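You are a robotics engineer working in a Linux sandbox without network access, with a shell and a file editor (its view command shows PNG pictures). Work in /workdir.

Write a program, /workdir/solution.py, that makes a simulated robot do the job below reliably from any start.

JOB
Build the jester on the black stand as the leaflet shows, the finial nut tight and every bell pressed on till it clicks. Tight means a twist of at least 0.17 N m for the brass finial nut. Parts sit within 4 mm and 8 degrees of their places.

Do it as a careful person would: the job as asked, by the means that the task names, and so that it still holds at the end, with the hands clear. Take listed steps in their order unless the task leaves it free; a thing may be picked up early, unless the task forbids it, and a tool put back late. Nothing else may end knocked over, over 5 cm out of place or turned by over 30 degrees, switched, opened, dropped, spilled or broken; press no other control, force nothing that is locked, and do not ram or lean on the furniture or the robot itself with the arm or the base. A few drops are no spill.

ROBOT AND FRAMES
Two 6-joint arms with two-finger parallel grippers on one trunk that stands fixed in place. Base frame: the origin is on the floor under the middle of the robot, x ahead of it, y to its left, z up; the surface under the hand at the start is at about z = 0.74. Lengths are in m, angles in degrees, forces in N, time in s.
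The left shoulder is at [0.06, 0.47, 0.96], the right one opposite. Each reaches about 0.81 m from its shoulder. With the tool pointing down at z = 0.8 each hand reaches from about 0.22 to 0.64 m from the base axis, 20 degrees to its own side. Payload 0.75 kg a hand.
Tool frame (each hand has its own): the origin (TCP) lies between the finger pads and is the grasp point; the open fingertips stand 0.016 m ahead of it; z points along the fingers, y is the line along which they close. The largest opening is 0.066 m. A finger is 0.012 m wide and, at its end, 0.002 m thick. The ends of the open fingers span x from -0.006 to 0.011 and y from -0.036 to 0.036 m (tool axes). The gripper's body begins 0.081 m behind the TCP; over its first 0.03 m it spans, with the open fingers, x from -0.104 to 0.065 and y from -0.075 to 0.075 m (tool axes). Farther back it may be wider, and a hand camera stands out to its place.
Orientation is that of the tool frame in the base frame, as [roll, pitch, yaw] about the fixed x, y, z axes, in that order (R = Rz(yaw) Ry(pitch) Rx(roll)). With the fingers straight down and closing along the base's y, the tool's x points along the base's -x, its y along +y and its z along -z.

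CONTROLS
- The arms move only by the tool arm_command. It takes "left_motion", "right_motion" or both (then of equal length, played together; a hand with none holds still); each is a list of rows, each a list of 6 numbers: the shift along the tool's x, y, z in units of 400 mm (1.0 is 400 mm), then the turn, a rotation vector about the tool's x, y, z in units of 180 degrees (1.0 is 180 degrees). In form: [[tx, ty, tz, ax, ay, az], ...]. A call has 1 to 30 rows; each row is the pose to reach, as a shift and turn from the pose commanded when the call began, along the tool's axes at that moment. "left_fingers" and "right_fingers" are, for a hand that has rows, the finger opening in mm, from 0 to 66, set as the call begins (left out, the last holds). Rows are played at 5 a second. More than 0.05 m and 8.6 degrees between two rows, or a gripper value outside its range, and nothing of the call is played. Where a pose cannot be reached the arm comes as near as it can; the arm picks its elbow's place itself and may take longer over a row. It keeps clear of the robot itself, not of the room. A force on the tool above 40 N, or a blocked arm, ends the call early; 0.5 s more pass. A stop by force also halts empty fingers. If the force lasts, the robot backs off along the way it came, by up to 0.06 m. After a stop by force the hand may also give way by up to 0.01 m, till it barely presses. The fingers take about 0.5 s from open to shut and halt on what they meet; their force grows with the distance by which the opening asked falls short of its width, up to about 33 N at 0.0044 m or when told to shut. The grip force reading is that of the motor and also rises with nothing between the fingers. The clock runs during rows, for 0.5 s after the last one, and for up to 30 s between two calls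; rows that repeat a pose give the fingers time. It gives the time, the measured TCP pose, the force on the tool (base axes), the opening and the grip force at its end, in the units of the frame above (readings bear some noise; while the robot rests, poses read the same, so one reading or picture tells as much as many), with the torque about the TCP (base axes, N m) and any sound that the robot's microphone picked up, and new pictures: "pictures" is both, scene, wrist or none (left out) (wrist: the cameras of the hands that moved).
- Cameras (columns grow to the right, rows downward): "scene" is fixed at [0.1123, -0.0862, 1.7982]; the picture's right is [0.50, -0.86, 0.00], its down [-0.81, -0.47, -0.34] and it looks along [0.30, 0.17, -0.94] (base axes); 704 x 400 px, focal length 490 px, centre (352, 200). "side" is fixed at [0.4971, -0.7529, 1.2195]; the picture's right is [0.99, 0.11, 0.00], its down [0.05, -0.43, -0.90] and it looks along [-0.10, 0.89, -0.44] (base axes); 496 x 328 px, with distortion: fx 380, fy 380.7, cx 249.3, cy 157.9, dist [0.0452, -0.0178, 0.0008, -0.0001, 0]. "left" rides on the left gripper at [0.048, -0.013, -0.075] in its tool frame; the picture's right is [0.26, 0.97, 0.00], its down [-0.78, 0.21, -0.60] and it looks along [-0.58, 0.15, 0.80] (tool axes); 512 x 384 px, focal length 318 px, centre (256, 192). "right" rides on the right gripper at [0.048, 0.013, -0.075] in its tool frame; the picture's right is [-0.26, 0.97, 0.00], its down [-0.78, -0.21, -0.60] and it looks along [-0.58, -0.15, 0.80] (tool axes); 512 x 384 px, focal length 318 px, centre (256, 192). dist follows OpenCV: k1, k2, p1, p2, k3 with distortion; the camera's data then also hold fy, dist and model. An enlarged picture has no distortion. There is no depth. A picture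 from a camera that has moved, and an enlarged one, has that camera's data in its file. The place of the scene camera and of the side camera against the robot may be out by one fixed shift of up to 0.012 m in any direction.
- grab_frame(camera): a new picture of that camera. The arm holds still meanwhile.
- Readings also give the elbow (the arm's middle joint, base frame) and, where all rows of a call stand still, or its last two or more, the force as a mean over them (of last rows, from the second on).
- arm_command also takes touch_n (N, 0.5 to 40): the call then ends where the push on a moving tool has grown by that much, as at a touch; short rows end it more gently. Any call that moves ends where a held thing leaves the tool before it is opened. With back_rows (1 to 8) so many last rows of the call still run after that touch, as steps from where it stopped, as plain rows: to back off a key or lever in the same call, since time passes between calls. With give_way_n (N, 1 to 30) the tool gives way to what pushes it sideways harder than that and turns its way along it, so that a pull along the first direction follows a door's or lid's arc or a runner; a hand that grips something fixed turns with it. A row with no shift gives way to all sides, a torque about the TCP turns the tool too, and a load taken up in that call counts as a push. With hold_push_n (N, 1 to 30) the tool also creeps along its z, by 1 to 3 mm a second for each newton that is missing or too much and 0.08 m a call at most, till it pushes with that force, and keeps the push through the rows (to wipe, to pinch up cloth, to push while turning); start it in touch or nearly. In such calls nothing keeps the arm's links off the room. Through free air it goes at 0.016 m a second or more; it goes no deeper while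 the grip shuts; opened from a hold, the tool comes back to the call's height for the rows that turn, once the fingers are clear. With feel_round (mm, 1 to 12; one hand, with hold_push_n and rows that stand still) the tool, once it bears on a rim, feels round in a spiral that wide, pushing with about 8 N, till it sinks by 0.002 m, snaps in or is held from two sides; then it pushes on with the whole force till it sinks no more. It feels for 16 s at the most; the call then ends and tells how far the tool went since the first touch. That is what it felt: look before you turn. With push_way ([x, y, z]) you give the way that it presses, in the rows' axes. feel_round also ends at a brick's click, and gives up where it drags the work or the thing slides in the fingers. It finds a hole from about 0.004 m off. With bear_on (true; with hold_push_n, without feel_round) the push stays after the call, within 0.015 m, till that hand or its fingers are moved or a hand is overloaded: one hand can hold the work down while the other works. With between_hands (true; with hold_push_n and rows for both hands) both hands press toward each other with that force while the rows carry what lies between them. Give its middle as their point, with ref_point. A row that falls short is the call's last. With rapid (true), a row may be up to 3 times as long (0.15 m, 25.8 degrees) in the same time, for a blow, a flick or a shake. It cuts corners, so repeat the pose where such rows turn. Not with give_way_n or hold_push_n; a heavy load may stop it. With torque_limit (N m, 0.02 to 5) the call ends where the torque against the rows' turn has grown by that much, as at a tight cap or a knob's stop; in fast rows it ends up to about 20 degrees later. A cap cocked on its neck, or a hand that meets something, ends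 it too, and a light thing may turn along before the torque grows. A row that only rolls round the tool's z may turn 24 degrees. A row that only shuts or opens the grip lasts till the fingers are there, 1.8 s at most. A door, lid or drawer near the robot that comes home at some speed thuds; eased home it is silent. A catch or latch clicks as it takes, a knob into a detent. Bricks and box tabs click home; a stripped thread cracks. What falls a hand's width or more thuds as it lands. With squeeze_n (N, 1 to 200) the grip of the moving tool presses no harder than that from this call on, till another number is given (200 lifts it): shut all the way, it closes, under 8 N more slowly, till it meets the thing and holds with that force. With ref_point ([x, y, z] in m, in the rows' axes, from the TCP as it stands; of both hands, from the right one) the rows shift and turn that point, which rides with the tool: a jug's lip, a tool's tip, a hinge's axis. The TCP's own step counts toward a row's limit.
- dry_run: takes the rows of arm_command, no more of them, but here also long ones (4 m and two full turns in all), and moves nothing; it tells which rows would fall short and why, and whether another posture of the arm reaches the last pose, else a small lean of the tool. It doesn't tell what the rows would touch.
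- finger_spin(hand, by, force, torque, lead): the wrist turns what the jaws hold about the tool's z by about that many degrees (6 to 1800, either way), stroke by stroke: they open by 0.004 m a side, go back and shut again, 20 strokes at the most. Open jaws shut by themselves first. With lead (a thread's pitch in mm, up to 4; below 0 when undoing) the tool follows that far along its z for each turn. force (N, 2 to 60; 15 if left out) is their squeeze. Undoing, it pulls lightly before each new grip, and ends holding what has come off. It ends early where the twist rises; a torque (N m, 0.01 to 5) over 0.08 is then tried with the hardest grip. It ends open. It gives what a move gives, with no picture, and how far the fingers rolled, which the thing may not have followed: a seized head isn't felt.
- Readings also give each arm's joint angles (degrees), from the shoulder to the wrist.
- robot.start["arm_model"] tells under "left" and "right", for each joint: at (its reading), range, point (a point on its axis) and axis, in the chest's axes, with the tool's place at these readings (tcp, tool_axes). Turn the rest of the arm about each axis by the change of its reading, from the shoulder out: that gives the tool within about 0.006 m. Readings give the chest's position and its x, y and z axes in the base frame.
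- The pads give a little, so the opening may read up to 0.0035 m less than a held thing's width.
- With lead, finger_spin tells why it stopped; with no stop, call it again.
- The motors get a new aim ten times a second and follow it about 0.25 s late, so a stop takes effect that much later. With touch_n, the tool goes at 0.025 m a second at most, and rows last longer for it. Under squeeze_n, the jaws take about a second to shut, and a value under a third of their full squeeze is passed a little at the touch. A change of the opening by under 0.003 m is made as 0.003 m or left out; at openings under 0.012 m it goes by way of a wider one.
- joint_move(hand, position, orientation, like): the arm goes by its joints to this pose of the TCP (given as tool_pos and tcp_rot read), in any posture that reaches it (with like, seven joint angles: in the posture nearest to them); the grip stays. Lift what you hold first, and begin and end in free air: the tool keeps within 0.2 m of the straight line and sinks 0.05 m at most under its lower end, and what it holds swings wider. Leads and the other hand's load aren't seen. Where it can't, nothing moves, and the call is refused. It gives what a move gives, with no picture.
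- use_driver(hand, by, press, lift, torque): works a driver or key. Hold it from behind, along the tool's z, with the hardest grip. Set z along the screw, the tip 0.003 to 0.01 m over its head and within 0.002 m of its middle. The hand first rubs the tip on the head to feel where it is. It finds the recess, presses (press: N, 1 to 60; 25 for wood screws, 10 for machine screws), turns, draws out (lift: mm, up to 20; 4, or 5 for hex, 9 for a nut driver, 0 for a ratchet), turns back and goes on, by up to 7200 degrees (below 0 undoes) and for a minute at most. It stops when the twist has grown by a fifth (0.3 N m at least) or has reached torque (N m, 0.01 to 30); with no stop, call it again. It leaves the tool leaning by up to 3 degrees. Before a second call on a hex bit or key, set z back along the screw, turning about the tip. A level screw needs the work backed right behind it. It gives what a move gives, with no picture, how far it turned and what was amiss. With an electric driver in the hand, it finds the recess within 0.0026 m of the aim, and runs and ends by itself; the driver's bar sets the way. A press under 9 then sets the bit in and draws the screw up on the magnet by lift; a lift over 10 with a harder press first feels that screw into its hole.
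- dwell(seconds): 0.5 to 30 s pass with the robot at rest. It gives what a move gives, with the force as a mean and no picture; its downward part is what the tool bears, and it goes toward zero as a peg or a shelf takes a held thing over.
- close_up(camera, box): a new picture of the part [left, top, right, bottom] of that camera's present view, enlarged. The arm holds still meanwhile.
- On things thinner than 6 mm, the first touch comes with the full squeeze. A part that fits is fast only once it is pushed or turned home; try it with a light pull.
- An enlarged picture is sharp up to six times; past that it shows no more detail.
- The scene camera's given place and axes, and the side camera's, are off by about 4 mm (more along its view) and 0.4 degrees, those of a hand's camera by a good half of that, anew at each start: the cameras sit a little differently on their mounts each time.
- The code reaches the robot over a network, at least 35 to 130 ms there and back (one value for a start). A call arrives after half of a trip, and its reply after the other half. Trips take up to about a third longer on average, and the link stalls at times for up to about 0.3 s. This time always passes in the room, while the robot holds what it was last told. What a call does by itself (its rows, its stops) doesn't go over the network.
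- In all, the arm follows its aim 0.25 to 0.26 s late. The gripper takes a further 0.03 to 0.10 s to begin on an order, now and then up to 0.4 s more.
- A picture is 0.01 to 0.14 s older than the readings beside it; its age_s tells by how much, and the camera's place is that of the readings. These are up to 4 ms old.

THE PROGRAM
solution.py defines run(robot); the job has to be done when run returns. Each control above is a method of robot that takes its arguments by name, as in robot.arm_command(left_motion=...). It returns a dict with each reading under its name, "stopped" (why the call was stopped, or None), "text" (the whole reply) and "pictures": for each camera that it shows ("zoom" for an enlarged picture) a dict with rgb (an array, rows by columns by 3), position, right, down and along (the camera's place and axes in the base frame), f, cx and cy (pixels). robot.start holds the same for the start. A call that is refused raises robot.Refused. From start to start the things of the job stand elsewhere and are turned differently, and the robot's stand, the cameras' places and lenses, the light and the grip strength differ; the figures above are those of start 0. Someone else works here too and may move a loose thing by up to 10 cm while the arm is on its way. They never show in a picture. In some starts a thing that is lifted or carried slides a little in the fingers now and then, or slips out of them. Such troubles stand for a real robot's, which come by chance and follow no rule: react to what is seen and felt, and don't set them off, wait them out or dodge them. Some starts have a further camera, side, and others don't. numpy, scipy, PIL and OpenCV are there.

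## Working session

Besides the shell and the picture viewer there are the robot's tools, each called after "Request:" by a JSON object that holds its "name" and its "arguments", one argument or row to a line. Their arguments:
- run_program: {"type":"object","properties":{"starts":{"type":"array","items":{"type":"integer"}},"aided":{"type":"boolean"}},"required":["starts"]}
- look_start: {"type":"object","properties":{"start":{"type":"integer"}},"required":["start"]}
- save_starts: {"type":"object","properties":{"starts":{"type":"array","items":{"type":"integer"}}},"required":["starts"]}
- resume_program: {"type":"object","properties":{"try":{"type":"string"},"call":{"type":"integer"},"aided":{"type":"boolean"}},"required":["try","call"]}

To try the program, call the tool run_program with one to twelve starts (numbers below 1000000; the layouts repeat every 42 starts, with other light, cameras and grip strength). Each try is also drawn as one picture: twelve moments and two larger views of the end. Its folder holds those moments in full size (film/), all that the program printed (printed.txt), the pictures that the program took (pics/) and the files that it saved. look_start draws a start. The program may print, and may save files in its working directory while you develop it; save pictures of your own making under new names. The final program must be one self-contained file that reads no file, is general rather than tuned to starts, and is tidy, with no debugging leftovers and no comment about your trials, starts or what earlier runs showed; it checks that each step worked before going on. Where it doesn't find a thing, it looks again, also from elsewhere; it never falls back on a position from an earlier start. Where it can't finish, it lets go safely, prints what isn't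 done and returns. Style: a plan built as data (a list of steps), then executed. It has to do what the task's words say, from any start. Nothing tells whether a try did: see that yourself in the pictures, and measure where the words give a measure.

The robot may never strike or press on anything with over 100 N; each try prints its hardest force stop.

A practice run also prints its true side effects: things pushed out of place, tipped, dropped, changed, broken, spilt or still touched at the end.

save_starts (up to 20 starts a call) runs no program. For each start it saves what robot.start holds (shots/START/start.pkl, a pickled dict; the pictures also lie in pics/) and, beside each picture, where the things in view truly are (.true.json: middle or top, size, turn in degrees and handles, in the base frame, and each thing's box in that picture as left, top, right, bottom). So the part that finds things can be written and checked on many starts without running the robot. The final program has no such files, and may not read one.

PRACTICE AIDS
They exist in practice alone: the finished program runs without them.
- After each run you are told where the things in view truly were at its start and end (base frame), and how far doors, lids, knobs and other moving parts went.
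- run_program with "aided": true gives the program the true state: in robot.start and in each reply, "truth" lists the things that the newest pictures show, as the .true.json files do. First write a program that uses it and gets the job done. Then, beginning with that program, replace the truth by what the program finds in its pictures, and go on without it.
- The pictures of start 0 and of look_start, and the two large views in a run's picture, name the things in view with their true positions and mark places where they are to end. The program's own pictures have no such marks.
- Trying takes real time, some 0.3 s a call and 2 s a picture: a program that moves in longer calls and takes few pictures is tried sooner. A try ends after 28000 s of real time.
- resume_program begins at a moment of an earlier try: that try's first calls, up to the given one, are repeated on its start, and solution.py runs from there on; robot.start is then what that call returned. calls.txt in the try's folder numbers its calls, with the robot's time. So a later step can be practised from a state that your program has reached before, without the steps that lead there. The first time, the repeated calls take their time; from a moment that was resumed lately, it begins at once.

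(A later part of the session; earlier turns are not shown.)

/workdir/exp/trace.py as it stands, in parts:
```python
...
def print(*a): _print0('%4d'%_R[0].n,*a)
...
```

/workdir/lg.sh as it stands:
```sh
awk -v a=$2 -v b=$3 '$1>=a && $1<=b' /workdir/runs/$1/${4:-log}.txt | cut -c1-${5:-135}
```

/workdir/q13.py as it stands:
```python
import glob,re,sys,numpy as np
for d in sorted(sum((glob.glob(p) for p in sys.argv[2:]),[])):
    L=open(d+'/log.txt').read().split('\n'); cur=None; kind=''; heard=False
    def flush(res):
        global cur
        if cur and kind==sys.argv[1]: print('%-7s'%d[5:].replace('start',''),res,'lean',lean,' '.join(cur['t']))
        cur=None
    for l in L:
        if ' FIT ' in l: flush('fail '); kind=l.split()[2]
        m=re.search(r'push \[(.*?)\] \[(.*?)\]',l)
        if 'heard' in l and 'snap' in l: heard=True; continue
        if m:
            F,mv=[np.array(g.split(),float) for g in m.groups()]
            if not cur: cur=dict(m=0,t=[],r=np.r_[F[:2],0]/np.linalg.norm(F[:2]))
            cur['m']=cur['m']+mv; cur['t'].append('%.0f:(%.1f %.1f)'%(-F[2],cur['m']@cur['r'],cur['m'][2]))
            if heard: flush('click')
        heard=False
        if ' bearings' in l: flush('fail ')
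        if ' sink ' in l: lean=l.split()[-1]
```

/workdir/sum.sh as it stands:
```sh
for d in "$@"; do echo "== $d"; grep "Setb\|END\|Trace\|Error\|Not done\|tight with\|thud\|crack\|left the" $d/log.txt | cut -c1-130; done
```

Request:
{"name": "run_program", "arguments": {
  "starts": [85,87,88,91,92,94,95,96,98,99,101,102],
  "aided": true
}}

```text
start 85: the program ran to its end; ended at 3952 s after 1924 calls; force stops 0; side effects: none; picture: runs/043_start85/film.png
truly, at the start (base frame, m): black jester stand middle [0.499, -0.028, 0.827], turned -167.0 degrees; purple ruff middle [0.548, 0.216, 0.757], turned 84.0 degrees; yellow frill middle [0.437, 0.401, 0.754], turned 81.0 degrees; masked jester head middle [0.323, 0.238, 0.777], turned 26.0 degrees; harlequin crown middle [0.38, 0.125, 0.76], turned -70.0 degrees; red horn middle [0.502, -0.1, 0.766], turned 149.0 degrees; green horn middle [0.631, -0.18, 0.761], turned 168.0 degrees; red horn middle [0.632, -0.136, 0.754], turned 102.0 degrees; green horn middle [0.663, -0.386, 0.747], turned 32.0 degrees; brass finial nut middle [0.312, 0.16, 0.762], turned -29.0 degrees; silver bell middle [0.335, 0.025, 0.76], turned 13.0 degrees; gold bell middle [0.399, -0.138, 0.759], turned -133.0 degrees; silver bell middle [0.326, -0.335, 0.76], turned -171.0 degrees; gold bell middle [0.321, -0.226, 0.759], turned -180.0 degrees; silver bell middle [0.446, -0.235, 0.76], turned -3.0 degrees; gold bell middle [0.468, -0.434, 0.748], turned -83.0 degrees
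truly, at the end (base frame, m): black jester stand middle [0.498, -0.028, 0.827], turned -167.0 degrees; purple ruff middle [0.498, -0.029, 0.795], turned 105.0 degrees; yellow frill middle [0.485, 0.03, 0.79], turned -80.0 degrees; masked jester head middle [0.323, 0.238, 0.777], turned 26.0 degrees; harlequin crown middle [0.38, 0.125, 0.76], turned -70.0 degrees; red horn middle [0.366, -0.038, 0.756], turned -162.0 degrees; green horn middle [0.631, -0.18, 0.761], turned 168.0 degrees; red horn middle [0.632, -0.136, 0.754], turned 102.0 degrees; green horn middle [0.663, -0.386, 0.747], turned 32.0 degrees; brass finial nut middle [0.312, 0.16, 0.762], turned -29.0 degrees; silver bell middle [0.469, -0.078, 0.802], turned -2.0 degrees; gold bell middle [0.399, -0.138, 0.759], turned -133.0 degrees; silver bell middle [0.527, 0.02, 0.802], turned -135.0 degrees; gold bell middle [0.321, -0.226, 0.759], turned -180.0 degrees; silver bell middle [0.449, 0.0, 0.802], turned -45.0 degrees; gold bell middle [0.468, -0.434, 0.748], turned -83.0 degrees

start 87: the program ran to its end; ended at 4775 s after 2735 calls; force stops 0; side effects: none; picture: runs/043_start87/film.png
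truly, at the start (base frame, m): black jester stand middle [0.419, 0.081, 0.827], turned -22.0 degrees; purple ruff middle [0.537, 0.295, 0.757], turned -126.0 degrees; yellow frill middle [0.35, 0.488, 0.755], turned -148.0 degrees; masked jester head middle [0.328, 0.31, 0.777], turned -19.0 degrees; harlequin crown middle [0.322, 0.225, 0.76], turned 176.0 degrees; red horn middle [0.513, -0.301, 0.752], turned -119.0 degrees; green horn middle [0.59, -0.295, 0.752], turned -52.0 degrees; red horn middle [0.586, -0.026, 0.756], turned -145.0 degrees; green horn middle [0.589, -0.097, 0.756], turned 23.0 degrees; brass finial nut middle [0.426, 0.295, 0.762], turned 96.0 degrees; silver bell middle [0.378, -0.035, 0.76], turned -79.0 degrees; gold bell middle [0.438, -0.259, 0.759], turned 37.0 degrees; silver bell middle [0.424, -0.034, 0.76], turned -8.0 degrees; gold bell middle [0.34, -0.336, 0.748], turned 0.0 degrees; silver bell middle [0.324, -0.088, 0.76], turned 106.0 degrees; gold bell middle [0.297, 0.039, 0.759], turned -172.0 degrees
truly, at the end (base frame, m): black jester stand middle [0.409, 0.077, 0.827], turned -34.0 degrees; purple ruff middle [0.409, 0.077, 0.795], turned -124.0 degrees; yellow frill middle [0.409, 0.077, 0.809], turned -124.0 degrees; masked jester head middle [0.409, 0.077, 0.844], turned -33.0 degrees; harlequin crown middle [0.409, 0.077, 0.883], turned 145.0 degrees; red horn middle [0.443, 0.054, 0.917], turned -35.0 degrees; green horn middle [0.385, 0.044, 0.917], turned -125.0 degrees; red horn middle [0.376, 0.102, 0.917], turned 145.0 degrees; green horn middle [0.433, 0.11, 0.917], turned 55.0 degrees; brass finial nut middle [0.409, 0.077, 0.907], turned 59.0 degrees; silver bell middle [0.399, 0.133, 0.802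], turned -63.0 degrees; gold bell middle [0.372, 0.026, 0.963], turned 46.0 degrees; silver bell middle [0.42, 0.021, 0.802], turned -54.0 degrees; gold bell middle [0.358, 0.116, 0.964], turned -121.0 degrees; silver bell middle [0.465, 0.087, 0.802], turned 103.0 degrees; gold bell middle [0.447, 0.128, 0.963], turned -154.0 degrees

start 88: the program ran to its end; ended at 3534 s after 1961 calls; force stops 0; side effects: none; picture: runs/043_start88/film.png
truly, at the start (base frame, m): black jester stand middle [0.41, -0.09, 0.827], turned 170.0 degrees; purple ruff middle [0.562, 0.233, 0.757], turned -180.0 degrees; yellow frill middle [0.427, 0.271, 0.755], turned -80.0 degrees; masked jester head middle [0.32, 0.192, 0.777], turned 75.0 degrees; harlequin crown middle [0.336, 0.073, 0.76], turned -150.0 degrees; red horn middle [0.585, -0.313, 0.756], turned 154.0 degrees; green horn middle [0.522, -0.343, 0.796], turned 0.0 degrees; red horn middle [0.568, -0.037, 0.756], turned 143.0 degrees; green horn middle [0.58, -0.364, 0.756], turned -12.0 degrees; brass finial nut middle [0.481, 0.127, 0.762], turned -133.0 degrees; silver bell middle [0.324, -0.458, 0.76], turned -81.0 degrees; gold bell middle [0.438, -0.458, 0.759], turned -74.0 degrees; silver bell middle [0.422, -0.286, 0.76], turned -145.0 degrees; gold bell middle [0.283, -0.26, 0.759], turned 27.0 degrees; silver bell middle [0.299, -0.117, 0.76], turned -126.0 degrees; gold bell middle [0.356, -0.345, 0.759], turned -6.0 degrees
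truly, at the end (base frame, m): black jester stand middle [0.423, -0.096, 0.827], turned 141.0 degrees; purple ruff middle [0.424, -0.096, 0.795], turned 141.0 degrees; yellow frill middle [0.424, -0.096, 0.809], turned -41.0 degrees; masked jester head middle [0.423, -0.096, 0.844], turned 140.0 degrees; harlequin crown middle [0.423, -0.097, 0.883], turned -130.0 degrees; red horn middle [0.454, -0.123, 0.917], turned -40.0 degrees; green horn middle [0.45, -0.065, 0.917], turned 50.0 degrees; red horn middle [0.392, -0.071, 0.917], turned 140.0 degrees; green horn middle [0.397, -0.128, 0.916], turned -130.0 degrees; brass finial nut middle [0.423, -0.096, 0.907], turned -113.0 degrees; silver bell middle [0.418, -0.04, 0.802], turned -127.0 degrees; gold bell middle [0.382, -0.145, 0.963], turned -41.0 degrees; silver bell middle [0.43, -0.153, 0.802], turned -125.0 degrees; gold bell middle [0.472, -0.138, 0.963], turned 34.0 degrees; silver bell middle [0.367, -0.102, 0.802], turned -177.0 degrees; gold bell middle [0.373, -0.057, 0.964], turned 55.0 degrees

start 91: the program ran to its end; ended at 5186 s after 3165 calls; force stops 0; side effects: none; picture: runs/043_start91/film.png
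truly, at the start (base frame, m): black jester stand middle [0.456, 0.098, 0.827], turned -46.0 degrees; purple ruff middle [0.505, 0.313, 0.757], turned -46.0 degrees; yellow frill middle [0.426, 0.488, 0.755], turned -81.0 degrees; masked jester head middle [0.359, 0.325, 0.777], turned -46.0 degrees; harlequin crown middle [0.367, 0.235, 0.76], turned -71.0 degrees; red horn middle [0.522, -0.068, 0.796], turned -1.0 degrees; green horn middle [0.576, -0.039, 0.756], turned -52.0 degrees; red horn middle [0.592, 0.029, 0.753], turned 68.0 degrees; green horn middle [0.573, -0.162, 0.756], turned -48.0 degrees; brass finial nut middle [0.332, 0.491, 0.762], turned 100.0 degrees; silver bell middle [0.496, -0.357, 0.749], turned 91.0 degrees; gold bell middle [0.416, -0.217, 0.759], turned -69.0 degrees; silver bell middle [0.308, -0.072, 0.76], turned 3.0 degrees; gold bell middle [0.337, -0.023, 0.759], turned -89.0 degrees; silver bell middle [0.298, -0.153, 0.76], turned 83.0 degrees; gold bell middle [0.313, 0.063, 0.759], turned 103.0 degrees
truly, at the end (base frame, m): black jester stand middle [0.39, 0.074, 0.827], turned -40.0 degrees; purple ruff middle [0.39, 0.074, 0.795], turned -130.0 degrees; yellow frill middle [0.39, 0.075, 0.809], turned -41.0 degrees; masked jester head middle [0.39, 0.074, 0.844], turned -42.0 degrees; harlequin crown middle [0.39, 0.074, 0.883], turned -132.0 degrees; red horn middle [0.517, -0.071, 0.796], turned -1.0 degrees; green horn middle [0.571, -0.043, 0.756], turned -52.0 degrees; red horn middle [0.594, 0.026, 0.751], turned 70.0 degrees; green horn middle [0.569, -0.167, 0.756], turned -48.0 degrees; brass finial nut middle [0.39, 0.074, 0.907], turned 53.0 degrees; silver bell middle [0.333, 0.07, 0.802], turned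 93.0 degrees; gold bell middle [0.411, -0.22, 0.759], turned -69.0 degrees; silver bell middle [0.386, 0.131, 0.802], turned -10.0 degrees; gold bell middle [0.332, -0.026, 0.759], turned -89.0 degrees; silver bell middle [0.447, 0.079, 0.802], turned 68.0 degrees; gold bell middle [0.308, 0.061, 0.759], turned 103.0 degrees

start 92: the program ran to its end; ended at 5810 s after 3022 calls; force stops 0; side effects: none; picture: runs/043_start92/film.png
truly, at the start (base frame, m): black jester stand middle [0.458, -0.025, 0.827], turned -71.0 degrees; purple ruff middle [0.58, 0.301, 0.757], turned 91.0 degrees; yellow frill middle [0.441, 0.396, 0.755], turned -170.0 degrees; masked jester head middle [0.339, 0.278, 0.777], turned 136.0 degrees; harlequin crown middle [0.38, 0.151, 0.76], turned -73.0 degrees; red horn middle [0.574, -0.15, 0.756], turned 166.0 degrees; green horn middle [0.515, -0.357, 0.771], turned 121.0 degrees; red horn middle [0.579, -0.258, 0.756], turned 171.0 degrees; green horn middle [0.61, -0.068, 0.753], turned 137.0 degrees; brass finial nut middle [0.312, 0.365, 0.762], turned -148.0 degrees; silver bell middle [0.329, 0.08, 0.76], turned -78.0 degrees; gold bell middle [0.424, -0.185, 0.759], turned -175.0 degrees; silver bell middle [0.377, -0.38, 0.76], turned 30.0 degrees; gold bell middle [0.282, -0.202, 0.759], turned -30.0 degrees; silver bell middle [0.406, -0.31, 0.76], turned 69.0 degrees; gold bell middle [0.386, -0.152, 0.759], turned 108.0 degrees
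truly, at the end (base frame, m): black jester stand middle [0.4, -0.032, 0.827], turned -21.0 degrees; purple ruff middle [0.4, -0.032, 0.795], turned 159.0 degrees; yellow frill middle [0.4, -0.032, 0.809], turned -112.0 degrees; masked jester head middle [0.4, -0.032, 0.844], turned -113.0 degrees; harlequin crown middle [0.4, -0.032, 0.883], turned 67.0 degrees; red horn middle [0.384, -0.069, 0.917], turned -113.0 degrees; green horn middle [0.362, -0.017, 0.917], turned 157.0 degrees; red horn middle [0.416, 0.006, 0.917], turned 67.0 degrees; green horn middle [0.438, -0.048, 0.917], turned -23.0 degrees; brass finial nut middle [0.4, -0.032, 0.907], turned -42.0 degrees; silver bell middle [0.377, 0.02, 0.802], turned -114.0 degrees; gold bell middle [0.458, -0.056, 0.963], turned -94.0 degrees; silver bell middle [0.423, -0.084, 0.802], turned 85.0 degrees; gold bell middle [0.424, 0.027, 0.963], turned -115.0 degrees; silver bell middle [0.348, -0.055, 0.802], turned 97.0 degrees; gold bell middle [0.341, -0.009, 0.963], turned 116.0 degrees

start 94: the program ran to its end; ended at 4375 s after 2389 calls; force stops 0; side effects: none; picture: runs/043_start94/film.png
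truly, at the start (base frame, m): black jester stand middle [0.417, 0.116, 0.827], turned -86.0 degrees; purple ruff middle [0.578, 0.433, 0.757], turned 95.0 degrees; yellow frill middle [0.441, 0.466, 0.755], turned -81.0 degrees; masked jester head middle [0.32, 0.403, 0.777], turned 89.0 degrees; harlequin crown middle [0.439, 0.345, 0.76], turned -174.0 degrees; red horn middle [0.563, 0.008, 0.756], turned -156.0 degrees; green horn middle [0.637, -0.154, 0.748], turned 64.0 degrees; red horn middle [0.599, -0.111, 0.756], turned -22.0 degrees; green horn middle [0.573, -0.302, 0.748], turned 28.0 degrees; brass finial nut middle [0.32, 0.302, 0.762], turned 81.0 degrees; silver bell middle [0.298, 0.079, 0.76], turned 163.0 degrees; gold bell middle [0.35, -0.008, 0.759], turned 24.0 degrees; silver bell middle [0.32, -0.081, 0.76], turned 90.0 degrees; gold bell middle [0.298, -0.26, 0.759], turned -147.0 degrees; silver bell middle [0.421, -0.084, 0.76], turned -14.0 degrees; gold bell middle [0.31, -0.201, 0.759], turned 56.0 degrees
truly, at the end (base frame, m): black jester stand middle [0.417, 0.126, 0.827], turned -69.0 degrees; purple ruff middle [0.418, 0.126, 0.795], turned 110.0 degrees; yellow frill middle [0.418, 0.126, 0.809], turned -160.0 degrees; masked jester head middle [0.417, 0.126, 0.844], turned 19.0 degrees; harlequin crown middle [0.417, 0.127, 0.883], turned -162.0 degrees; red horn middle [0.379, 0.113, 0.916], turned -161.0 degrees; green horn middle [0.406, 0.165, 0.917], turned 106.0 degrees; red horn middle [0.456, 0.139, 0.917], turned 18.0 degrees; green horn middle [0.43, 0.088, 0.917], turned -71.0 degrees; brass finial nut middle [0.417, 0.126, 0.907], turned 49.0 degrees; silver bell middle [0.441, 0.178, 0.802], turned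 155.0 degrees; gold bell middle [0.4, 0.186, 0.964], turned 35.0 degrees; silver bell middle [0.394, 0.074, 0.802], turned 169.0 degrees; gold bell middle [0.438, 0.067, 0.963], turned 149.0 degrees; silver bell middle [0.366, 0.15, 0.802], turned 39.0 degrees; gold bell middle [0.478, 0.146, 0.963], turned 111.0 degrees

start 95: the program ran to its end; ended at 3865 s after 2422 calls; force stops 0; side effects: none; picture: runs/043_start95/film.png
truly, at the start (base frame, m): black jester stand middle [0.465, 0.087, 0.827], turned -47.0 degrees; purple ruff middle [0.529, 0.266, 0.757], turned -101.0 degrees; yellow frill middle [0.398, 0.469, 0.755], turned 9.0 degrees; masked jester head middle [0.318, 0.335, 0.777], turned 39.0 degrees; harlequin crown middle [0.379, 0.224, 0.76], turned -72.0 degrees; red horn middle [0.63, -0.099, 0.754], turned -85.0 degrees; green horn middle [0.631, -0.142, 0.748], turned 84.0 degrees; red horn middle [0.528, -0.137, 0.796], turned -2.0 degrees; green horn middle [0.605, -0.289, 0.751], turned 25.0 degrees; brass finial nut middle [0.304, 0.422, 0.762], turned 19.0 degrees; silver bell middle [0.295, 0.137, 0.76], turned 36.0 degrees; gold bell middle [0.301, -0.264, 0.759], turned 40.0 degrees; silver bell middle [0.299, -0.097, 0.76], turned 99.0 degrees; gold bell middle [0.311, -0.21, 0.759], turned -127.0 degrees; silver bell middle [0.301, -0.147, 0.76], turned -162.0 degrees; gold bell middle [0.329, -0.028, 0.759], turned 143.0 degrees
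truly, at the end (base frame, m): black jester stand middle [0.447, 0.089, 0.827], turned -46.0 degrees; purple ruff middle [0.447, 0.089, 0.795], turned -135.0 degrees; yellow frill middle [0.447, 0.089, 0.809], turned -138.0 degrees; masked jester head middle [0.447, 0.089, 0.844], turned 43.0 degrees; harlequin crown middle [0.447, 0.089, 0.883], turned -47.0 degrees; red horn middle [0.417, 0.061, 0.917], turned -137.0 degrees; green horn middle [0.419, 0.119, 0.916], turned 133.0 degrees; red horn middle [0.477, 0.116, 0.917], turned 43.0 degrees; green horn middle [0.475, 0.059, 0.917], turned -47.0 degrees; brass finial nut middle [0.447, 0.089, 0.907], turned -119.0 degrees; silver bell middle [0.447, 0.146, 0.802], turned 166.0 degrees; gold bell middle [0.49, 0.043, 0.963], turned 149.0 degrees; silver bell middle [0.39, 0.088, 0.802], turned 122.0 degrees; gold bell middle [0.495, 0.131, 0.963], turned -106.0 degrees; silver bell middle [0.448, 0.032, 0.802], turned -86.0 degrees; gold bell middle [0.404, 0.135, 0.963], turned 178.0 degrees

start 96: the program ran to its end; ended at 6848 s after 3747 calls; force stops 1, the hardest at 40 N; side effects: none; picture: runs/043_start96/film.png
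truly, at the start (base frame, m): black jester stand middle [0.46, 0.092, 0.827], turned -47.0 degrees; purple ruff middle [0.524, 0.279, 0.757], turned 170.0 degrees; yellow frill middle [0.433, 0.505, 0.754], turned 117.0 degrees; masked jester head middle [0.366, 0.319, 0.777], turned -47.0 degrees; harlequin crown middle [0.374, 0.229, 0.76], turned -72.0 degrees; red horn middle [0.589, -0.149, 0.756], turned 167.0 degrees; green horn middle [0.612, -0.308, 0.747], turned -39.0 degrees; red horn middle [0.583, -0.036, 0.756], turned 153.0 degrees; green horn middle [0.542, -0.266, 0.772], turned 77.0 degrees; brass finial nut middle [0.328, 0.494, 0.762], turned -170.0 degrees; silver bell middle [0.294, 0.092, 0.76], turned 38.0 degrees; gold bell middle [0.296, -0.095, 0.759], turned 168.0 degrees; silver bell middle [0.427, -0.171, 0.76], turned 62.0 degrees; gold bell middle [0.412, -0.075, 0.759], turned -89.0 degrees; silver bell middle [0.332, -0.018, 0.76], turned 56.0 degrees; gold bell middle [0.294, -0.213, 0.759], turned -47.0 degrees
truly, at the end (base frame, m): black jester stand middle [0.47, 0.079, 0.827], turned -64.0 degrees; purple ruff middle [0.47, 0.079, 0.795], turned 115.0 degrees; yellow frill middle [0.47, 0.079, 0.809], turned -67.0 degrees; masked jester head middle [0.47, 0.079, 0.844], turned -69.0 degrees; harlequin crown middle [0.47, 0.079, 0.883], turned -69.0 degrees; red horn middle [0.484, 0.04, 0.917], turned -69.0 degrees; green horn middle [0.432, 0.063, 0.917], turned -159.0 degrees; red horn middle [0.454, 0.117, 0.917], turned 111.0 degrees; green horn middle [0.508, 0.093, 0.917], turned 21.0 degrees; brass finial nut middle [0.47, 0.079, 0.907], turned 121.0 degrees; silver bell middle [0.523, 0.059, 0.802], turned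 -72.0 degrees; gold bell middle [0.411, 0.055, 0.963], turned 172.0 degrees; silver bell middle [0.45, 0.025, 0.802], turned 112.0 degrees; gold bell middle [0.445, 0.137, 0.963], turned -62.0 degrees; silver bell middle [0.416, 0.098, 0.802], turned -65.0 degrees; gold bell middle [0.317, 0.065, 0.759], turned 125.0 degrees

start 98: the program ran to its end; ended at 4509 s after 2648 calls; force stops 0; side effects: none; picture: runs/043_start98/film.png
truly, at the start (base frame, m): black jester stand middle [0.461, 0.044, 0.827], turned 23.0 degrees; purple ruff middle [0.52, 0.243, 0.757], turned 116.0 degrees; yellow frill middle [0.422, 0.47, 0.755], turned -45.0 degrees; masked jester head middle [0.37, 0.267, 0.777], turned -152.0 degrees; harlequin crown middle [0.308, 0.103, 0.76], turned -67.0 degrees; red horn middle [0.592, -0.123, 0.756], turned 8.0 degrees; green horn middle [0.546, -0.323, 0.756], turned -97.0 degrees; red horn middle [0.602, -0.26, 0.751], turned 25.0 degrees; green horn middle [0.546, -0.224, 0.777], turned -163.0 degrees; brass finial nut middle [0.355, 0.379, 0.762], turned 3.0 degrees; silver bell middle [0.318, -0.197, 0.76], turned 142.0 degrees; gold bell middle [0.39, -0.285, 0.759], turned -47.0 degrees; silver bell middle [0.325, -0.301, 0.76], turned -56.0 degrees; gold bell middle [0.359, -0.207, 0.759], turned 39.0 degrees; silver bell middle [0.348, -0.245, 0.76], turned -148.0 degrees; gold bell middle [0.311, -0.039, 0.759], turned 35.0 degrees
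truly, at the end (base frame, m): black jester stand middle [0.438, 0.022, 0.827], turned -1.0 degrees; purple ruff middle [0.438, 0.021, 0.795], turned -2.0 degrees; yellow frill middle [0.438, 0.022, 0.809], turned 179.0 degrees; masked jester head middle [0.438, 0.021, 0.844], turned 86.0 degrees; harlequin crown middle [0.438, 0.022, 0.883], turned -94.0 degrees; red horn middle [0.441, 0.062, 0.916], turned 86.0 degrees; green horn middle [0.479, 0.019, 0.917], turned -4.0 degrees; red horn middle [0.435, -0.019, 0.917], turned -94.0 degrees; green horn middle [0.397, 0.024, 0.917], turned 176.0 degrees; brass finial nut middle [0.438, 0.022, 0.907], turned -135.0 degrees; silver bell middle [0.48, 0.06, 0.802], turned 172.0 degrees; gold bell middle [0.434, -0.042, 0.963], turned 20.0 degrees; silver bell middle [0.477, -0.02, 0.802], turned 55.0 degrees; gold bell middle [0.501, 0.019, 0.963], turned 131.0 degrees; silver bell middle [0.397, -0.018, 0.802], turned -107.0 degrees; gold bell middle [0.375, 0.024, 0.963], turned 50.0 degrees

start 99: the program ran to its end; ended at 3940 s after 2235 calls; force stops 0; side effects: none; picture: runs/043_start99/film.png
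truly, at the start (base frame, m): black jester stand middle [0.456, 0.084, 0.827], turned -45.0 degrees; purple ruff middle [0.555, 0.282, 0.757], turned 90.0 degrees; yellow frill middle [0.381, 0.475, 0.755], turned -107.0 degrees; masked jester head middle [0.43, 0.337, 0.777], turned 125.0 degrees; harlequin crown middle [0.366, 0.219, 0.76], turned -70.0 degrees; red horn middle [0.651, -0.133, 0.747], turned 9.0 degrees; green horn middle [0.565, -0.311, 0.752], turned 97.0 degrees; red horn middle [0.574, -0.075, 0.756], turned 165.0 degrees; green horn middle [0.546, -0.299, 0.772], turned 12.0 degrees; brass finial nut middle [0.295, 0.202, 0.762], turned 58.0 degrees; silver bell middle [0.307, 0.085, 0.76], turned -17.0 degrees; gold bell middle [0.291, -0.11, 0.759], turned -138.0 degrees; silver bell middle [0.407, -0.058, 0.76], turned 127.0 degrees; gold bell middle [0.294, 0.015, 0.759], turned 89.0 degrees; silver bell middle [0.352, -0.059, 0.76], turned 171.0 degrees; gold bell middle [0.438, -0.303, 0.759], turned -63.0 degrees
truly, at the end (base frame, m): black jester stand middle [0.446, 0.09, 0.827], turned -48.0 degrees; purple ruff middle [0.446, 0.09, 0.795], turned 42.0 degrees; yellow frill middle [0.446, 0.09, 0.809], turned 132.0 degrees; masked jester head middle [0.446, 0.09, 0.844], turned 131.0 degrees; harlequin crown middle [0.446, 0.09, 0.883], turned -48.0 degrees; red horn middle [0.419, 0.121, 0.918], turned 132.0 degrees; green horn middle [0.415, 0.063, 0.917], turned -138.0 degrees; red horn middle [0.473, 0.06, 0.917], turned -48.0 degrees; green horn middle [0.476, 0.117, 0.917], turned 42.0 degrees; brass finial nut middle [0.446, 0.09, 0.907], turned 36.0 degrees; silver bell middle [0.443, 0.033, 0.802], turned -32.0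 degrees; gold bell middle [0.404, 0.138, 0.965], turned -50.0 degrees; silver bell middle [0.389, 0.093, 0.802], turned 177.0 degrees; gold bell middle [0.398, 0.049, 0.963], turned 57.0 degrees; silver bell middle [0.449, 0.147, 0.802], turned 148.0 degrees; gold bell middle [0.493, 0.133, 0.963], turned -32.0 degrees

start 101: the program ran to its end; ended at 5852 s after 3197 calls; force stops 1, the hardest at 48 N; side effects: none; picture: runs/043_start101/film.png
truly, at the start (base frame, m): black jester stand middle [0.513, 0.042, 0.827], turned -45.0 degrees; purple ruff middle [0.559, 0.257, 0.757], turned -45.0 degrees; yellow frill middle [0.48, 0.376, 0.755], turned -80.0 degrees; masked jester head middle [0.357, 0.269, 0.777], turned -57.0 degrees; harlequin crown middle [0.372, 0.386, 0.76], turned -150.0 degrees; red horn middle [0.59, -0.083, 0.756], turned -133.0 degrees; green horn middle [0.562, -0.381, 0.748], turned -161.0 degrees; red horn middle [0.666, -0.233, 0.753], turned 138.0 degrees; green horn middle [0.619, -0.273, 0.771], turned -167.0 degrees; brass finial nut middle [0.439, 0.274, 0.762], turned -155.0 degrees; silver bell middle [0.347, -0.063, 0.76], turned 145.0 degrees; gold bell middle [0.341, -0.01, 0.759], turned 65.0 degrees; silver bell middle [0.479, -0.418, 0.749], turned 16.0 degrees; gold bell middle [0.414, -0.095, 0.759], turned -49.0 degrees; silver bell middle [0.429, -0.236, 0.76], turned -94.0 degrees; gold bell middle [0.368, -0.124, 0.759], turned -65.0 degrees
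truly, at the end (base frame, m): black jester stand middle [0.483, 0.03, 0.827], turned -70.0 degrees; purple ruff middle [0.483, 0.03, 0.795], turned -159.0 degrees; yellow frill middle [0.483, 0.03, 0.809], turned -72.0 degrees; masked jester head middle [0.483, 0.03, 0.844], turned -163.0 degrees; harlequin crown middle [0.483, 0.03, 0.883], turned 108.0 degrees; red horn middle [0.444, 0.018, 0.917], turned -162.0 degrees; green horn middle [0.49, -0.664, 0.748], turned 116.0 degrees; red horn middle [0.522, 0.043, 0.917], turned 18.0 degrees; green horn middle [0.496, -0.009, 0.917], turned -72.0 degrees; brass finial nut middle [0.483, 0.03, 0.907], turned -109.0 degrees; silver bell middle [0.431, 0.054, 0.802], turned -159.0 degrees; gold bell middle [0.338, -0.009, 0.759], turned 65.0 degrees; silver bell middle [0.46, -0.022, 0.802], turned 148.0 degrees; gold bell middle [0.411, -0.095, 0.759], turned -49.0 degrees; silver bell middle [0.507, 0.082, 0.802], turned -51.0 degrees; gold bell middle [0.365, -0.123, 0.759], turned -65.0 degrees

start 102: the program ran to its end; ended at 3836 s after 2159 calls; force stops 0; side effects: none; picture: runs/043_start102/film.png
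truly, at the start (base frame, m): black jester stand middle [0.446, -0.002, 0.827], turned 49.0 degrees; purple ruff middle [0.509, 0.229, 0.757], turned -46.0 degrees; yellow frill middle [0.486, 0.403, 0.755], turned 15.0 degrees; masked jester head middle [0.362, 0.241, 0.777], turned -46.0 degrees; harlequin crown middle [0.371, 0.151, 0.76], turned -71.0 degrees; red horn middle [0.613, 0.013, 0.751], turned -1.0 degrees; green horn middle [0.585, -0.345, 0.756], turned -58.0 degrees; red horn middle [0.513, -0.386, 0.756], turned -142.0 degrees; green horn middle [0.579, -0.228, 0.756], turned -39.0 degrees; brass finial nut middle [0.307, 0.355, 0.762], turned -125.0 degrees; silver bell middle [0.354, -0.216, 0.76], turned -30.0 degrees; gold bell middle [0.301, -0.041, 0.759], turned -165.0 degrees; silver bell middle [0.356, -0.304, 0.76], turned -20.0 degrees; gold bell middle [0.411, -0.2, 0.759], turned -68.0 degrees; silver bell middle [0.319, -0.083, 0.76], turned -145.0 degrees; gold bell middle [0.285, -0.369, 0.759], turned -25.0 degrees
truly, at the end (base frame, m): black jester stand middle [0.437, -0.015, 0.827], turned 51.0 degrees; purple ruff middle [0.437, -0.015, 0.795], turned -129.0 degrees; yellow frill middle [0.437, -0.015, 0.809], turned 49.0 degrees; masked jester head middle [0.437, -0.015, 0.844], turned -132.0 degrees; harlequin crown middle [0.437, -0.015, 0.883], turned -42.0 degrees; red horn middle [0.41, -0.046, 0.916], turned -132.0 degrees; green horn middle [0.406, 0.012, 0.917], turned 138.0 degrees; red horn middle [0.464, 0.015, 0.917], turned 48.0 degrees; green horn middle [0.467, -0.043, 0.917], turned -42.0 degrees; brass finial nut middle [0.437, -0.015, 0.907], turned -66.0 degrees; silver bell middle [0.431, 0.042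, 0.802], turned -172.0 degrees; gold bell middle [0.395, -0.063, 0.963], turned -177.0 degrees; silver bell middle [0.494, -0.009, 0.802], turned -54.0 degrees; gold bell middle [0.483, -0.059, 0.964], turned -68.0 degrees; silver bell middle [0.443, -0.072, 0.802], turned -160.0 degrees; gold bell middle [0.479, 0.032, 0.963], turned -87.0 degrees
```

```bash
cd /workdir; sh sum.sh runs/043* | grep -v "Not done\|>> .*left the" | cut -c1-100
```

```text
== runs/043_start101
 218 Setback: the right arm was stopped: stopped in row 3 (right hand): the force on the tool passed
 357 Setback: the right arm does not reach there
 694 Setback: the silver bell cannot be seated as it is held
 717 Setback: the silver bell is not where it was
1521 Setback: the crown is not where it was
2045 The nut is tight with 0.26 N m
2067 Setback: the green horn is not where it was
2460 Setback: the green horn is not where it was
2592 Setback: no green horn is in sight
2713 Setback: no green horn is in sight
2834 Setback: no green horn is in sight
2955 Setback: no green horn is in sight
3076 Setback: no green horn is in sight
3197 Setback: no green horn is in sight
3197 END real 6911 cpu 351
== runs/043_start102
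 153 Setback: the silver bell is not where it was
 826 Setback: the left arm was stopped: stopped in row 5 (left hand): the held thing left the tool; 
1395 The nut is tight with 0.29 N m
2159 END real 5033 cpu 263
== runs/043_start85
 345 Setback: the silver bell is not where it was
 545 Setback: the left arm was stopped: stopped in row 22 (left hand): the held thing left the tool;
 687 Setback: no frill is in sight
 810 Setback: no frill is in sight
 933 Setback: no frill is in sight
1056 Setback: no frill is in sight
1179 Setback: no frill is in sight
1302 Setback: no frill is in sight
1425 Setback: no frill is in sight
1548 Setback: no frill is in sight
1671 Setback: no frill is in sight
1794 Setback: no frill is in sight
1917 Setback: no frill is in sight
1924 END real 3122 cpu 169
== runs/043_start87
 229 Setback: the silver bell does not click
 365 Setback: the silver bell does not click
 542 Setback: the silver bell does not click
 832 Setback: the silver bell does not click
1541 The nut is tight with 0.22 N m
2027 Setback: the gold bell cannot be seated as it is held
2735 END real 7092 cpu 398
== runs/043_start88
 644 Setback: the head is not in its place
1144 The nut is tight with 0.28 N m
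1961 END real 4415 cpu 300
== runs/043_start91
 346 Setback: the silver bell does not click
 474 Setback: the silver bell does not click
 605 Setback: the silver bell does not click
1028 Setback: the silver bell does not click
1170 Setback: the silver bell does not click
1311 Setback: the silver bell does not click
1452 Setback: the silver bell does not click
1632 Setback: the silver bell does not click
1765 Setback: the silver bell does not click
1901 Setback: the silver bell does not click
2035 Setback: the silver bell does not click
2212 Setback: the silver bell does not click
3165 Setback: the nut does not get tight
3165 END real 8214 cpu 367
== runs/043_start92
  93    >> 93 heard: thud
  93 Setback: the left arm was stopped: stopped in row 6 (left hand): the held thing left the tool; 
 232 Setback: the right arm does not reach there
 402 Setback: the silver bell cannot be seated as it is held
 491 Setback: the silver bell does not click
 945 Setback: the head is not where it was
1510 The nut is tight with 0.25 N m
2132 Setback: the gold bell cannot be seated as it is held
2564 Setback: the red horn has moved
2711 Setback: the red horn has moved
2812 Setback: the red horn is not where it was
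2865 Setback: the red horn is not where it was
2915 Setback: the red horn is not where it was
2969 Setback: the red horn is not where it was
3022 Setback: the red horn is not where it was
3022 END real 7120 cpu 510
== runs/043_start94
 660 Setback: the silver bell is not where it was
1327 The nut is tight with 0.27 N m
2389 END real 6071 cpu 343
== runs/043_start95
1377 The nut is tight with 0.20 N m
2422 END real 5902 cpu 293
== runs/043_start96
 220 Setback: the silver bell cannot be seated as it is held
 781 Setback: the silver bell does not go on
1641 The nut is tight with 0.26 N m
2308 Setback: the right arm does not reach there
2482 Setback: the fingers do not get round the gold bell
2891 Setback: the left arm was stopped: stopped in row 6 (left hand): the force on the tool passed i
3035 Setback: the red horn is not where it was
3153 Setback: the red horn has moved
3259 Setback: the red horn has moved
3373 Setback: the gold bell does not click
3509 Setback: the red horn has moved
3616 Setback: the red horn is not where it was
3664 Setback: the red horn is not where it was
3747 Setback: the red horn is not where it was
3747 END real 9120 cpu 647
== runs/043_start98
1210 The nut is tight with 0.25 N m
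1473 Setback: the green horn is not where it was
2091 Setback: the green horn has moved
2188 Setback: the green horn has moved
2648 END real 6333 cpu 352
== runs/043_start99
1200 The nut is tight with 0.30 N m
1933 Setback: the green horn is not where it was
2235 END real 5520 cpu 273
```

```bash
cd /workdir && cat > q20.py <<'EOF'
import glob,re,sys
for d in sorted(glob.glob(sys.argv[1])):
    L=open(d+'/log.txt').read().split('\n'); out=[]; rk=False
    for l in L:
        if 'FIT' in l and 'bell' in l: out.append([l.split()[0]+l.split()[2][0]]); rk=False
        elif ' rock ' in l:
            if not rk: out[-1].append(''); rk=True
            m=re.search(r'rock (\S+) lean \[(.*?)\]',l); out[-1][-1]=m[1]+('(%s)!'%m[2].replace('.0','') if 'CLICK' in l else '')
        elif '  bearings' in l: rk=False
        elif 'snap' in l and out and not rk: out[-1].append('snap')
        elif 'snap' in l and out: out[-1][-1]+='+'
        elif 'does not click' in l and out: out[-1].append('SB')
    print(d[14:],' | '.join(' '.join(o) for o in out))
EOF
python3 q20.py 'runs/043*'
```

```text
101 137s 9.5(-6 -3.5)! | 214s | 224s 19 | 372s 19 19 | 708s | 721s 13+ | 876s 16 19 19(1.8 -2.4)! | 1160s 19 13+
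102 127s | 157s 19(3 -0.2)! | 287s 8+ | 372s 19 13+ | 555s 8+ | 1864g snap | 1924g 7+ | 1989g 11+ | 2080g 8+
85 168s snap | 268s 8(1.9 -3)! | 334s | 349s 11(-1.8 3)! | 441s 8+
87 123s 16 SB | 246s 19 SB | 381s 19 7 SB | 558s 8+ | 619s 7+ | 677s 19 9.5 SB | 847s 13(-4.9 3.5)! | 942s 13 11+ | 1995g | 2041g 8+ | 2113g 8+ | 2184g 11 13 16 13(-5.1 -3.2)! | 2435g 11 11 16 16(-1.7 2.5)!
88 129s 7+ | 190s 9.5(-5.8 3.9)! | 267s 9.5(5.8 -4)! | 341s 13+ | 1572g 8+ | 1639g 7+ | 1698g 11 13 13+ | 1889g 7+
91 126s 16(2.6 -1.5)! | 230s 19 SB | 362s 16 SB | 491s 19 SB | 620s 11(1.2 3.3)! | 704s 19 13+ | 910s 19 SB | 1043s 19 SB | 1185s 19 SB | 1326s 16 SB | 1467s 19 9.5 SB | 1647s 19 SB | 1782s 19 SB | 1915s 19 SB | 2050s 19 8 SB | 2226s 19 16+
92 184s | 250s 19 | 417s SB | 506s 7+ | 568s 11+ | 661s 13(-2.4 5.5)! | 769s 13(5.4 2.6)! | 2016g 13 8 | 2148g 7+ | 2210g 9.5(-7 0.6)! | 2286g 9.5+ | 2366g 13 11 13 | 2579g 13 | 2727g | 2816g | 2869g | 2919g | 2973g
94 127s 8+ | 197s 19 13+ | 392s 19 19 13+ | 650s | 664s 11(0 0)! | 1776g 8+ | 1867g 8+ | 1941g 11 7+ | 2051g 13 13 13 16 13+
95 124s 8+ | 226s 9.5(7 0.1)! | 301s 19 19 19 13+ | 653s 16(-2.4 1.9)! | 1762g 8(2.7 -2.2)! | 1823g 11 11 11 11 11+ | 2075g 13 13(-1.7 5.8)! | 2220g 11 13 11+
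96 131s 11 | 237s 16(2.5 -1.6)! | 346s 8+ | 432s 19 19 | 797s 13+ | 899s 19 19(0 0)! | 2082g 11 11 9.5 11 | 2326g 7+ | 2391g | 2488g 11 7+ | 2631g 7+ | 2729g | 2910g | 3039g | 3171g | 3279g SB | 3391g | 3526g | 3620g | 3668g
98 128s 13(2.3 -5.5)! | 221s 19 13+ | 427s 13(-5 3.3)! | 541s 9.5(-3.2 6.2)! | 1681g 11+ | 1815g snap | 1874g 11 11 | 2106g 11 | 2202g 11 13 13(-5.6 2.1)! | 2402g 13 13 13+
99 125s 9.5(-0.1 7)! | 201s 11+ | 298s 19 16+ | 493s 11(0.3 3.5)! | 1609g 8(-2.8 2.1)! | 1676g 13 13 13+ | 1912g | 1937g 11(-1 3.3)! | 2015g 11 13 13+
```

```bash
cd /workdir && sh lg.sh 043_start91 230 346 | grep "rock\|press\|grip\|  bearings\|sink\|take " | cut -c1-125 | sed 's/  */ /g' | awk '!/rock/ || (n++%2==0)'
```

```text
 248 take right silver bell cost 0.5 w 19/29 lean 22 tilt 0 [0.3 0.3 11.1]
 263 grip1 0.43 [0.3 -0.0 -0.3 5.2 -0.6 11.4] w 17.5 #36
 271 grip1 0.43 [-0.1 -0.1 0.3 0.0 0.8 0.3] w 17.5 #37
 278 grip2 0.45 [-0.0 -0.0 0.1 -0.0 0.2 -0.6] w 17.5 #38
 278 bearings [0.6 -0.2 19.1] slip 1 vantages 1
 282 sink [-0.1 0.1 8.8] -> [-0.3 0.9 2.2] True F [1.6 3.2 2.3] lean 22
 283 grip1 0.47 [0.0 0.0 0.0 -0.3 -0.0 0.3] w 17.5 #41
 285 grip2 0.47 [0.1 0.1 -0.3 -0.1 -0.7 -0.3] w 17.5 #42
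 285 bearings [0.6 1.1 4.7] slip 0 vantages 1
 286 press 7 [-1.5 -0.3 -0.4] F [-2.6 -3.5 5.7]
 287 rock 7 lean [0.0 0.0] at [1.5 -3.4 -5.3] F [-14.2 10.2 2.5] y [-0.5 -0.8 0.1] 
 288 grip1 0.51 [-0.2 -0.0 0.1 -0.1 -2.2 0.2] w 17.5 #45
 289 press 8 [-3.1 0.1 -2.1] F [9.3 11.7 9.0]
 291 rock 8 lean [1.7 3.1] at [0.9 -4.0 -6.9] F [3.6 -4.8 7.9] y [-0.6 -0.8 0.2] 
 293 rock 8 lean [-3.5 -0.1] at [1.5 -3.2 -6.5] F [-14.5 11.2 2.6] y [-0.6 -0.8 0.1] 
 295 rock 8 lean [1.8 -3.0] at [1.6 -4.3 -6.1] F [-14.6 9.3 2.4] y [-0.6 -0.8 0.1] 
 297 rock 8 lean [0.0 0.0] at [1.6 -4.3 -6.8] F [4.7 -4.2 6.7] y [-0.6 -0.8 0.1] 
 298 grip1 0.51 [-0.2 -0.0 -0.0 0.1 -3.0 -0.2] w 17.5 #46
 299 press 9.5 [-2.8 0.2 -3.0] F [7.4 9.1 11.2]
 301 rock 9.5 lean [3.4 6.1] at [1.6 -3.9 -6.7] F [2.9 -3.4 9.2] y [-0.5 -0.8 0.3] 
 303 rock 9.5 lean [-7.0 -0.1] at [2.5 -2.5 -7.2] F [-6.2 6.2 4.7] y [-0.6 -0.8 0.1] 
 305 rock 9.5 lean [3.6 -6.0] at [1.8 -3.2 -6.1] F [-13.5 10.2 3.6] y [-0.6 -0.8 0.1] 
 307 rock 9.5 lean [0.0 0.0] at [2.1 -3.5 -7.2] F [3.5 -3.4 9.8] y [-0.6 -0.8 0.1] 
 308 grip1 0.51 [-0.1 0.0 -0.0 0.0 -1.5 -0.2] w 17.5 #47
 309 press 11 [-2.2 -0.9 -3.3] F [8.3 10.7 13.4]
 311 rock 11 lean [1.7 3.1] at [2.5 -4.0 -7.3] F [1.2 -1.7 9.6] y [-0.5 -0.8 0.2] 
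 313 rock 11 lean [-3.5 -0.1] at [3.0 -3.2 -7.4] F [-12.8 10.3 6.1] y [-0.6 -0.8 0.1] 
 315 rock 11 lean [1.8 -3.0] at [2.8 -3.7 -7.2] F [-13.4 8.6 5.0] y [-0.6 -0.8 0.1] 
 317 rock 11 lean [0.0 0.0] at [2.9 -3.2 -7.9] F [4.5 -3.5 10.5] y [-0.6 -0.8 0.1] 
 318 grip1 0.51 [-0.0 0.0 -0.1 -0.0 -1.3 -0.1] w 17.5 #48
 319 press 13 [-2.7 -1.7 -3.2] F [6.0 8.1 12.8]
 321 rock 13 lean [2.9 5.2] at [3.9 -4.8 -7.4] F [0.5 -1.7 12.8] y [-0.5 -0.8 0.2] 
 323 rock 13 lean [-6.0 -0.1] at [4.9 -4.2 -8.2] F [-13.3 10.8 7.6] y [-0.6 -0.8 0.1] 
 325 rock 13 lean [3.1 -5.1] at [4.6 -4.6 -7.1] F [-14.3 10.5 5.8] y [-0.6 -0.8 0.1] 
 327 rock 13 lean [0.0 0.0] at [4.2 -4.4 -8.4] F [2.9 -2.0 13.6] y [-0.6 -0.8 0.1] 
 328 grip1 0.50 [-0.4 -0.0 -0.2 0.8 -0.9 -1.6] w 17.5 #49
 329 press 16 [-3.3 -3.1 -3.5] F [4.8 6.3 15.0]
 331 rock 16 lean [1.5 2.6] at [5.4 -5.4 -8.3] F [0.1 -2.2 13.7] y [-0.6 -0.8 0.2] 
 333 rock 16 lean [-3.0 -0.1] at [6.1 -4.8 -8.8] F [-15.4 11.2 8.8] y [-0.6 -0.8 0.1] 
 335 rock 16 lean [1.5 -2.6] at [6.2 -5.5 -8.2] F [-14.4 9.7 9.5] y [-0.6 -0.8 0.1] 
 337 rock 16 lean [0.0 0.0] at [6.1 -5.2 -9.2] F [0.4 -1.7 14.7] y [-0.6 -0.8 0.1] 
 338 grip1 0.52 [-0.8 -0.1 -0.1 -0.1 -4.7 -2.3] w 17.5 #50
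 339 press 19 [-4.4 -4.7 -5.3] F [11.1 14.0 19.5]
 344 grip1 0.54 [-3.5 -0.0 -4.0 0.9 -40.6 -7.4] w 17.3 #51
 346 grip2 0.54 [-0.1 0.1 -0.0 -0.3 -0.6 -0.4] w 17.3 #52
 346 bearings [-2.3 -5.0 27.2] slip 53 vantages 1
```

```bash
cd /workdir && python3 q13.py silver 'runs/040*' | cut -c1-200 | sed 's/lean //' | awk '{print $1,$2,$3,$(NF-1),$NF}' | paste - - - | column -t
```

```text
bash: column: command not found
```

```bash
cd /workdir && python3 q13.py silver 'runs/040*' | awk '{split($NF,a,":"); if($1!=p){printf "\n%s",$1; p=$1}; printf " %s%s(%s)", a[1], ($2=="click"?"!":"x"), $4}'; echo; for d in runs/040*; do echo -n "$d "; awk '/FIT/{k=$3} /snap/{c[k]++} END{print c["silver"], c["gold"]}' $d/log.txt; done; sh lg.sh 043_start94 2051 2200 | grep "rock\|press\|grip\|  bearings\|sink\|take " | cut -c1-125 | sed 's/  */ /g' | awk '!/rock/ || (n++%2==0)' | head -48
```

```text
040_47 -6.7)!(52) -9.7)!(26) -6.0)!(24) -6.7)!(9)
040_48 -6.7)!(22) -5.0)!(7) -3.0)!(15) -6.1)!(15)
040_51 -5.1)!(32) -4.3)!(24) -3.4)!(22) -6.4)!(23)
040_55 -4.0)!(22) -10.4)x(9) -5.7)!(9) -6.3)x(15) -5.4)!(15) -7.0)!(24)
040_56 -5.9)!(28) -6.8)!(14) -3.3)!(23) -8.8)!(50)
040_57 -7.2)!(15) -10.4)!(18) -6.0)!(21) -5.8)!(17)
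040_58 -3.7)!(32) -6.8)x(19) -5.1)!(19) -8.4)!(12) -6.9)!(50)
040_59 -9.0)!(24) -5.0)!(52) -5.4)!(24) -5.5)!(15)
040_60 -5.7)!(38) -7.2)!(31) -5.6)!(8) -4.6)!(35)
040_61 -7.1)!(27) -7.7)!(6) -3.3)!(14) -4.3)!(14)
040_84 -5.1)!(46) -8.9)!(11) -4.3)!(8) -5.8)!(9)
040_86 -5.1)!(38) -4.8)!(31) -6.9)!(23) -3.6)!(31)
runs/040_start47 4 4
runs/040_start48 4 4
runs/040_start51 4 4
runs/040_start55 4 4
runs/040_start56 4 3
runs/040_start57 4 3
runs/040_start58 4 4
runs/040_start59 4 4
runs/040_start60 4 
runs/040_start61 4 4
runs/040_start84 4 4
runs/040_start86 4 
2072 take left gold bell cost 0.0 w 17/27 lean 8 tilt 1 [0.1 -0.2 9.6]
2088 grip1 0.52 [0.1 -0.1 0.6 -1.0 0.4 5.1] w 15.4 #348
2096 grip1 0.59 [0.0 -0.2 -0.1 1.2 -0.0 -0.2] w 15.4 #349
2101 grip2 0.57 [0.0 -0.0 -0.1 0.1 -0.4 -0.0] w 15.4 #350
2101 bearings [-0.2 1.6 17.1] slip 1 vantages 1
2103 sink [0.0 -0.3 8.3] -> [-0.2 -0.6 1.5] True F [-0.2 -0.1 2.8] lean 9
2104 grip1 0.60 [0.1 0.0 0.0 -0.1 1.0 -0.2] w 15.4 #353
2106 grip2 0.52 [0.1 -0.0 -0.3 0.0 -0.7 -0.0] w 15.4 #354
2106 bearings [-0.1 -0.3 1.4] slip 1 vantages 1
2107 press 7 [0.3 1.7 -0.0] F [2.1 0.9 12.4]
2108 rock 7 lean [0.0 0.0] at [4.2 0.5 -2.1] F [-5.8 -5.7 5.3] y [0.8 -0.7 -0.0] 
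2109 grip1 0.60 [-0.1 0.0 0.2 0.1 0.5 -0.0] w 15.4 #357
2110 press 8 [-0.1 6.0 -2.7] F [4.2 -0.7 17.0]
2112 rock 8 lean [-1.9 -2.9] at [7.0 0.4 -4.0] F [4.3 4.6 7.3] y [0.8 -0.7 -0.1] 
2114 rock 8 lean [3.5 -0.2] at [6.4 1.8 -3.4] F [-4.8 -6.9 5.3] y [0.7 -0.7 -0.2] 
2116 rock 8 lean [-1.6 3.1] at [7.1 1.0 -3.9] F [5.2 4.5 6.7] y [0.8 -0.7 -0.0] 
2118 rock 8 lean [0.0 0.0] at [6.6 1.1 -3.7] F [-5.9 -6.1 7.8] y [0.7 -0.7 -0.1] 
2119 grip1 0.55 [0.0 0.0 0.0 -0.0 0.1 -0.2] w 15.4 #358
2120 press 9.5 [-1.4 7.3 -3.4] F [3.6 -1.1 17.6]
2122 rock 9.5 lean [-3.8 -5.9] at [7.7 1.4 -4.8] F [3.3 6.2 8.7] y [0.8 -0.6 -0.1] 
2124 rock 9.5 lean [7.0 -0.4] at [7.1 2.7 -3.7] F [-5.1 -6.2 7.9] y [0.7 -0.7 -0.2] 
2126 rock 9.5 lean [-3.2 6.2] at [8.5 2.7 -4.7] F [3.4 4.1 8.5] y [0.8 -0.7 -0.0] 
2128 rock 9.5 lean [0.0 0.0] at [7.4 2.9 -4.2] F [-5.8 -6.2 9.0] y [0.8 -0.6 -0.1] 
2129 grip1 0.54 [0.0 -0.0 -0.0 0.0 0.1 -0.2] w 15.4 #359
2130 press 11 [-3.8 8.1 -3.5] F [4.6 -1.7 18.3]
2132 rock 11 lean [-1.9 -2.9] at [8.7 4.6 -5.1] F [2.2 4.7 9.0] y [0.8 -0.6 -0.1] 
2134 rock 11 lean [3.5 -0.2] at [8.5 5.9 -4.5] F [-6.7 -6.0 9.0] y [0.8 -0.6 -0.2] 
2136 rock 11 lean [-1.6 3.1] at [9.4 5.0 -5.3] F [3.0 4.5 11.2] y [0.8 -0.6 -0.1] 
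2138 rock 11 lean [0.0 0.0] at [8.3 5.5 -4.8] F [-6.6 -5.3 9.3] y [0.8 -0.6 -0.1] 
2139 grip1 0.56 [-0.0 0.0 -0.0 -0.1 -0.5 -0.2] w 15.4 #360
2140 press 13 [-6.5 8.9 -4.4] F [4.8 -2.3 18.8]
2142 rock 13 lean [-3.3 -5.0] at [9.5 7.6 -5.6] F [3.1 3.7 11.9] y [0.8 -0.6 -0.1] 
2144 rock 13 lean [6.0 -0.3] at [10.0 8.5 -5.0] F [-6.1 -6.1 11.1] y [0.8 -0.6 -0.2] 
2149 grip1 0.56 [-0.3 0.0 -0.1 0.0 -3.1 -0.7] w 15.4 #361
2151 grip2 0.55 [0.0 0.0 0.0 -0.1 0.3 -0.2] w 15.4 #362
2151 bearings [-7.5 11.0 19.2] slip 3 vantages 1
2157 sink [-0.7 -0.3 9.1] -> [-0.5 -0.4 1.9] True F [-0.4 0.8 4.2] lean 7
2158 grip1 0.59 [0.6 -0.1 0.4 -0.0 0.0 -2.2] w 15.1 #365
2160 grip2 0.54 [-0.1 -0.1 -0.1 0.1 -0.5 -0.4] w 15.1 #366
2160 bearings [0.0 -0.4 1.3] slip 4 vantages 1
2161 press 7 [0.6 0.7 0.8] F [0.5 1.6 9.9]
2162 rock 7 lean [0.0 0.0] at [3.2 -0.4 -1.7] F [-4.9 -5.7 5.7] y [0.7 -0.7 -0.0] 
2163 grip1 0.59 [-0.0 0.1 0.2 0.2 0.6 -0.1] w 15.1 #369
2164 press 8 [0.5 5.2 -2.4] F [3.7 -0.9 15.5]
2166 rock 8 lean [-2.0 -2.9] at [6.9 -0.4 -4.0] F [5.5 5.0 8.5] y [0.7 -0.7 -0.1] 
2168 rock 8 lean [3.5 -0.3] at [7.1 -0.2 -3.9] F [-5.6 -6.4 7.7] y [0.7 -0.7 -0.1] 
2170 rock 8 lean [-1.5 3.2] at [7.2 1.1 -3.9] F [4.6 4.8 6.9] y [0.7 -0.7 -0.0] 
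2172 rock 8 lean [0.0 0.0] at [6.6 1.6 -3.8] F [-7.7 -7.4 5.7] y [0.7 -0.7 -0.1] 
```

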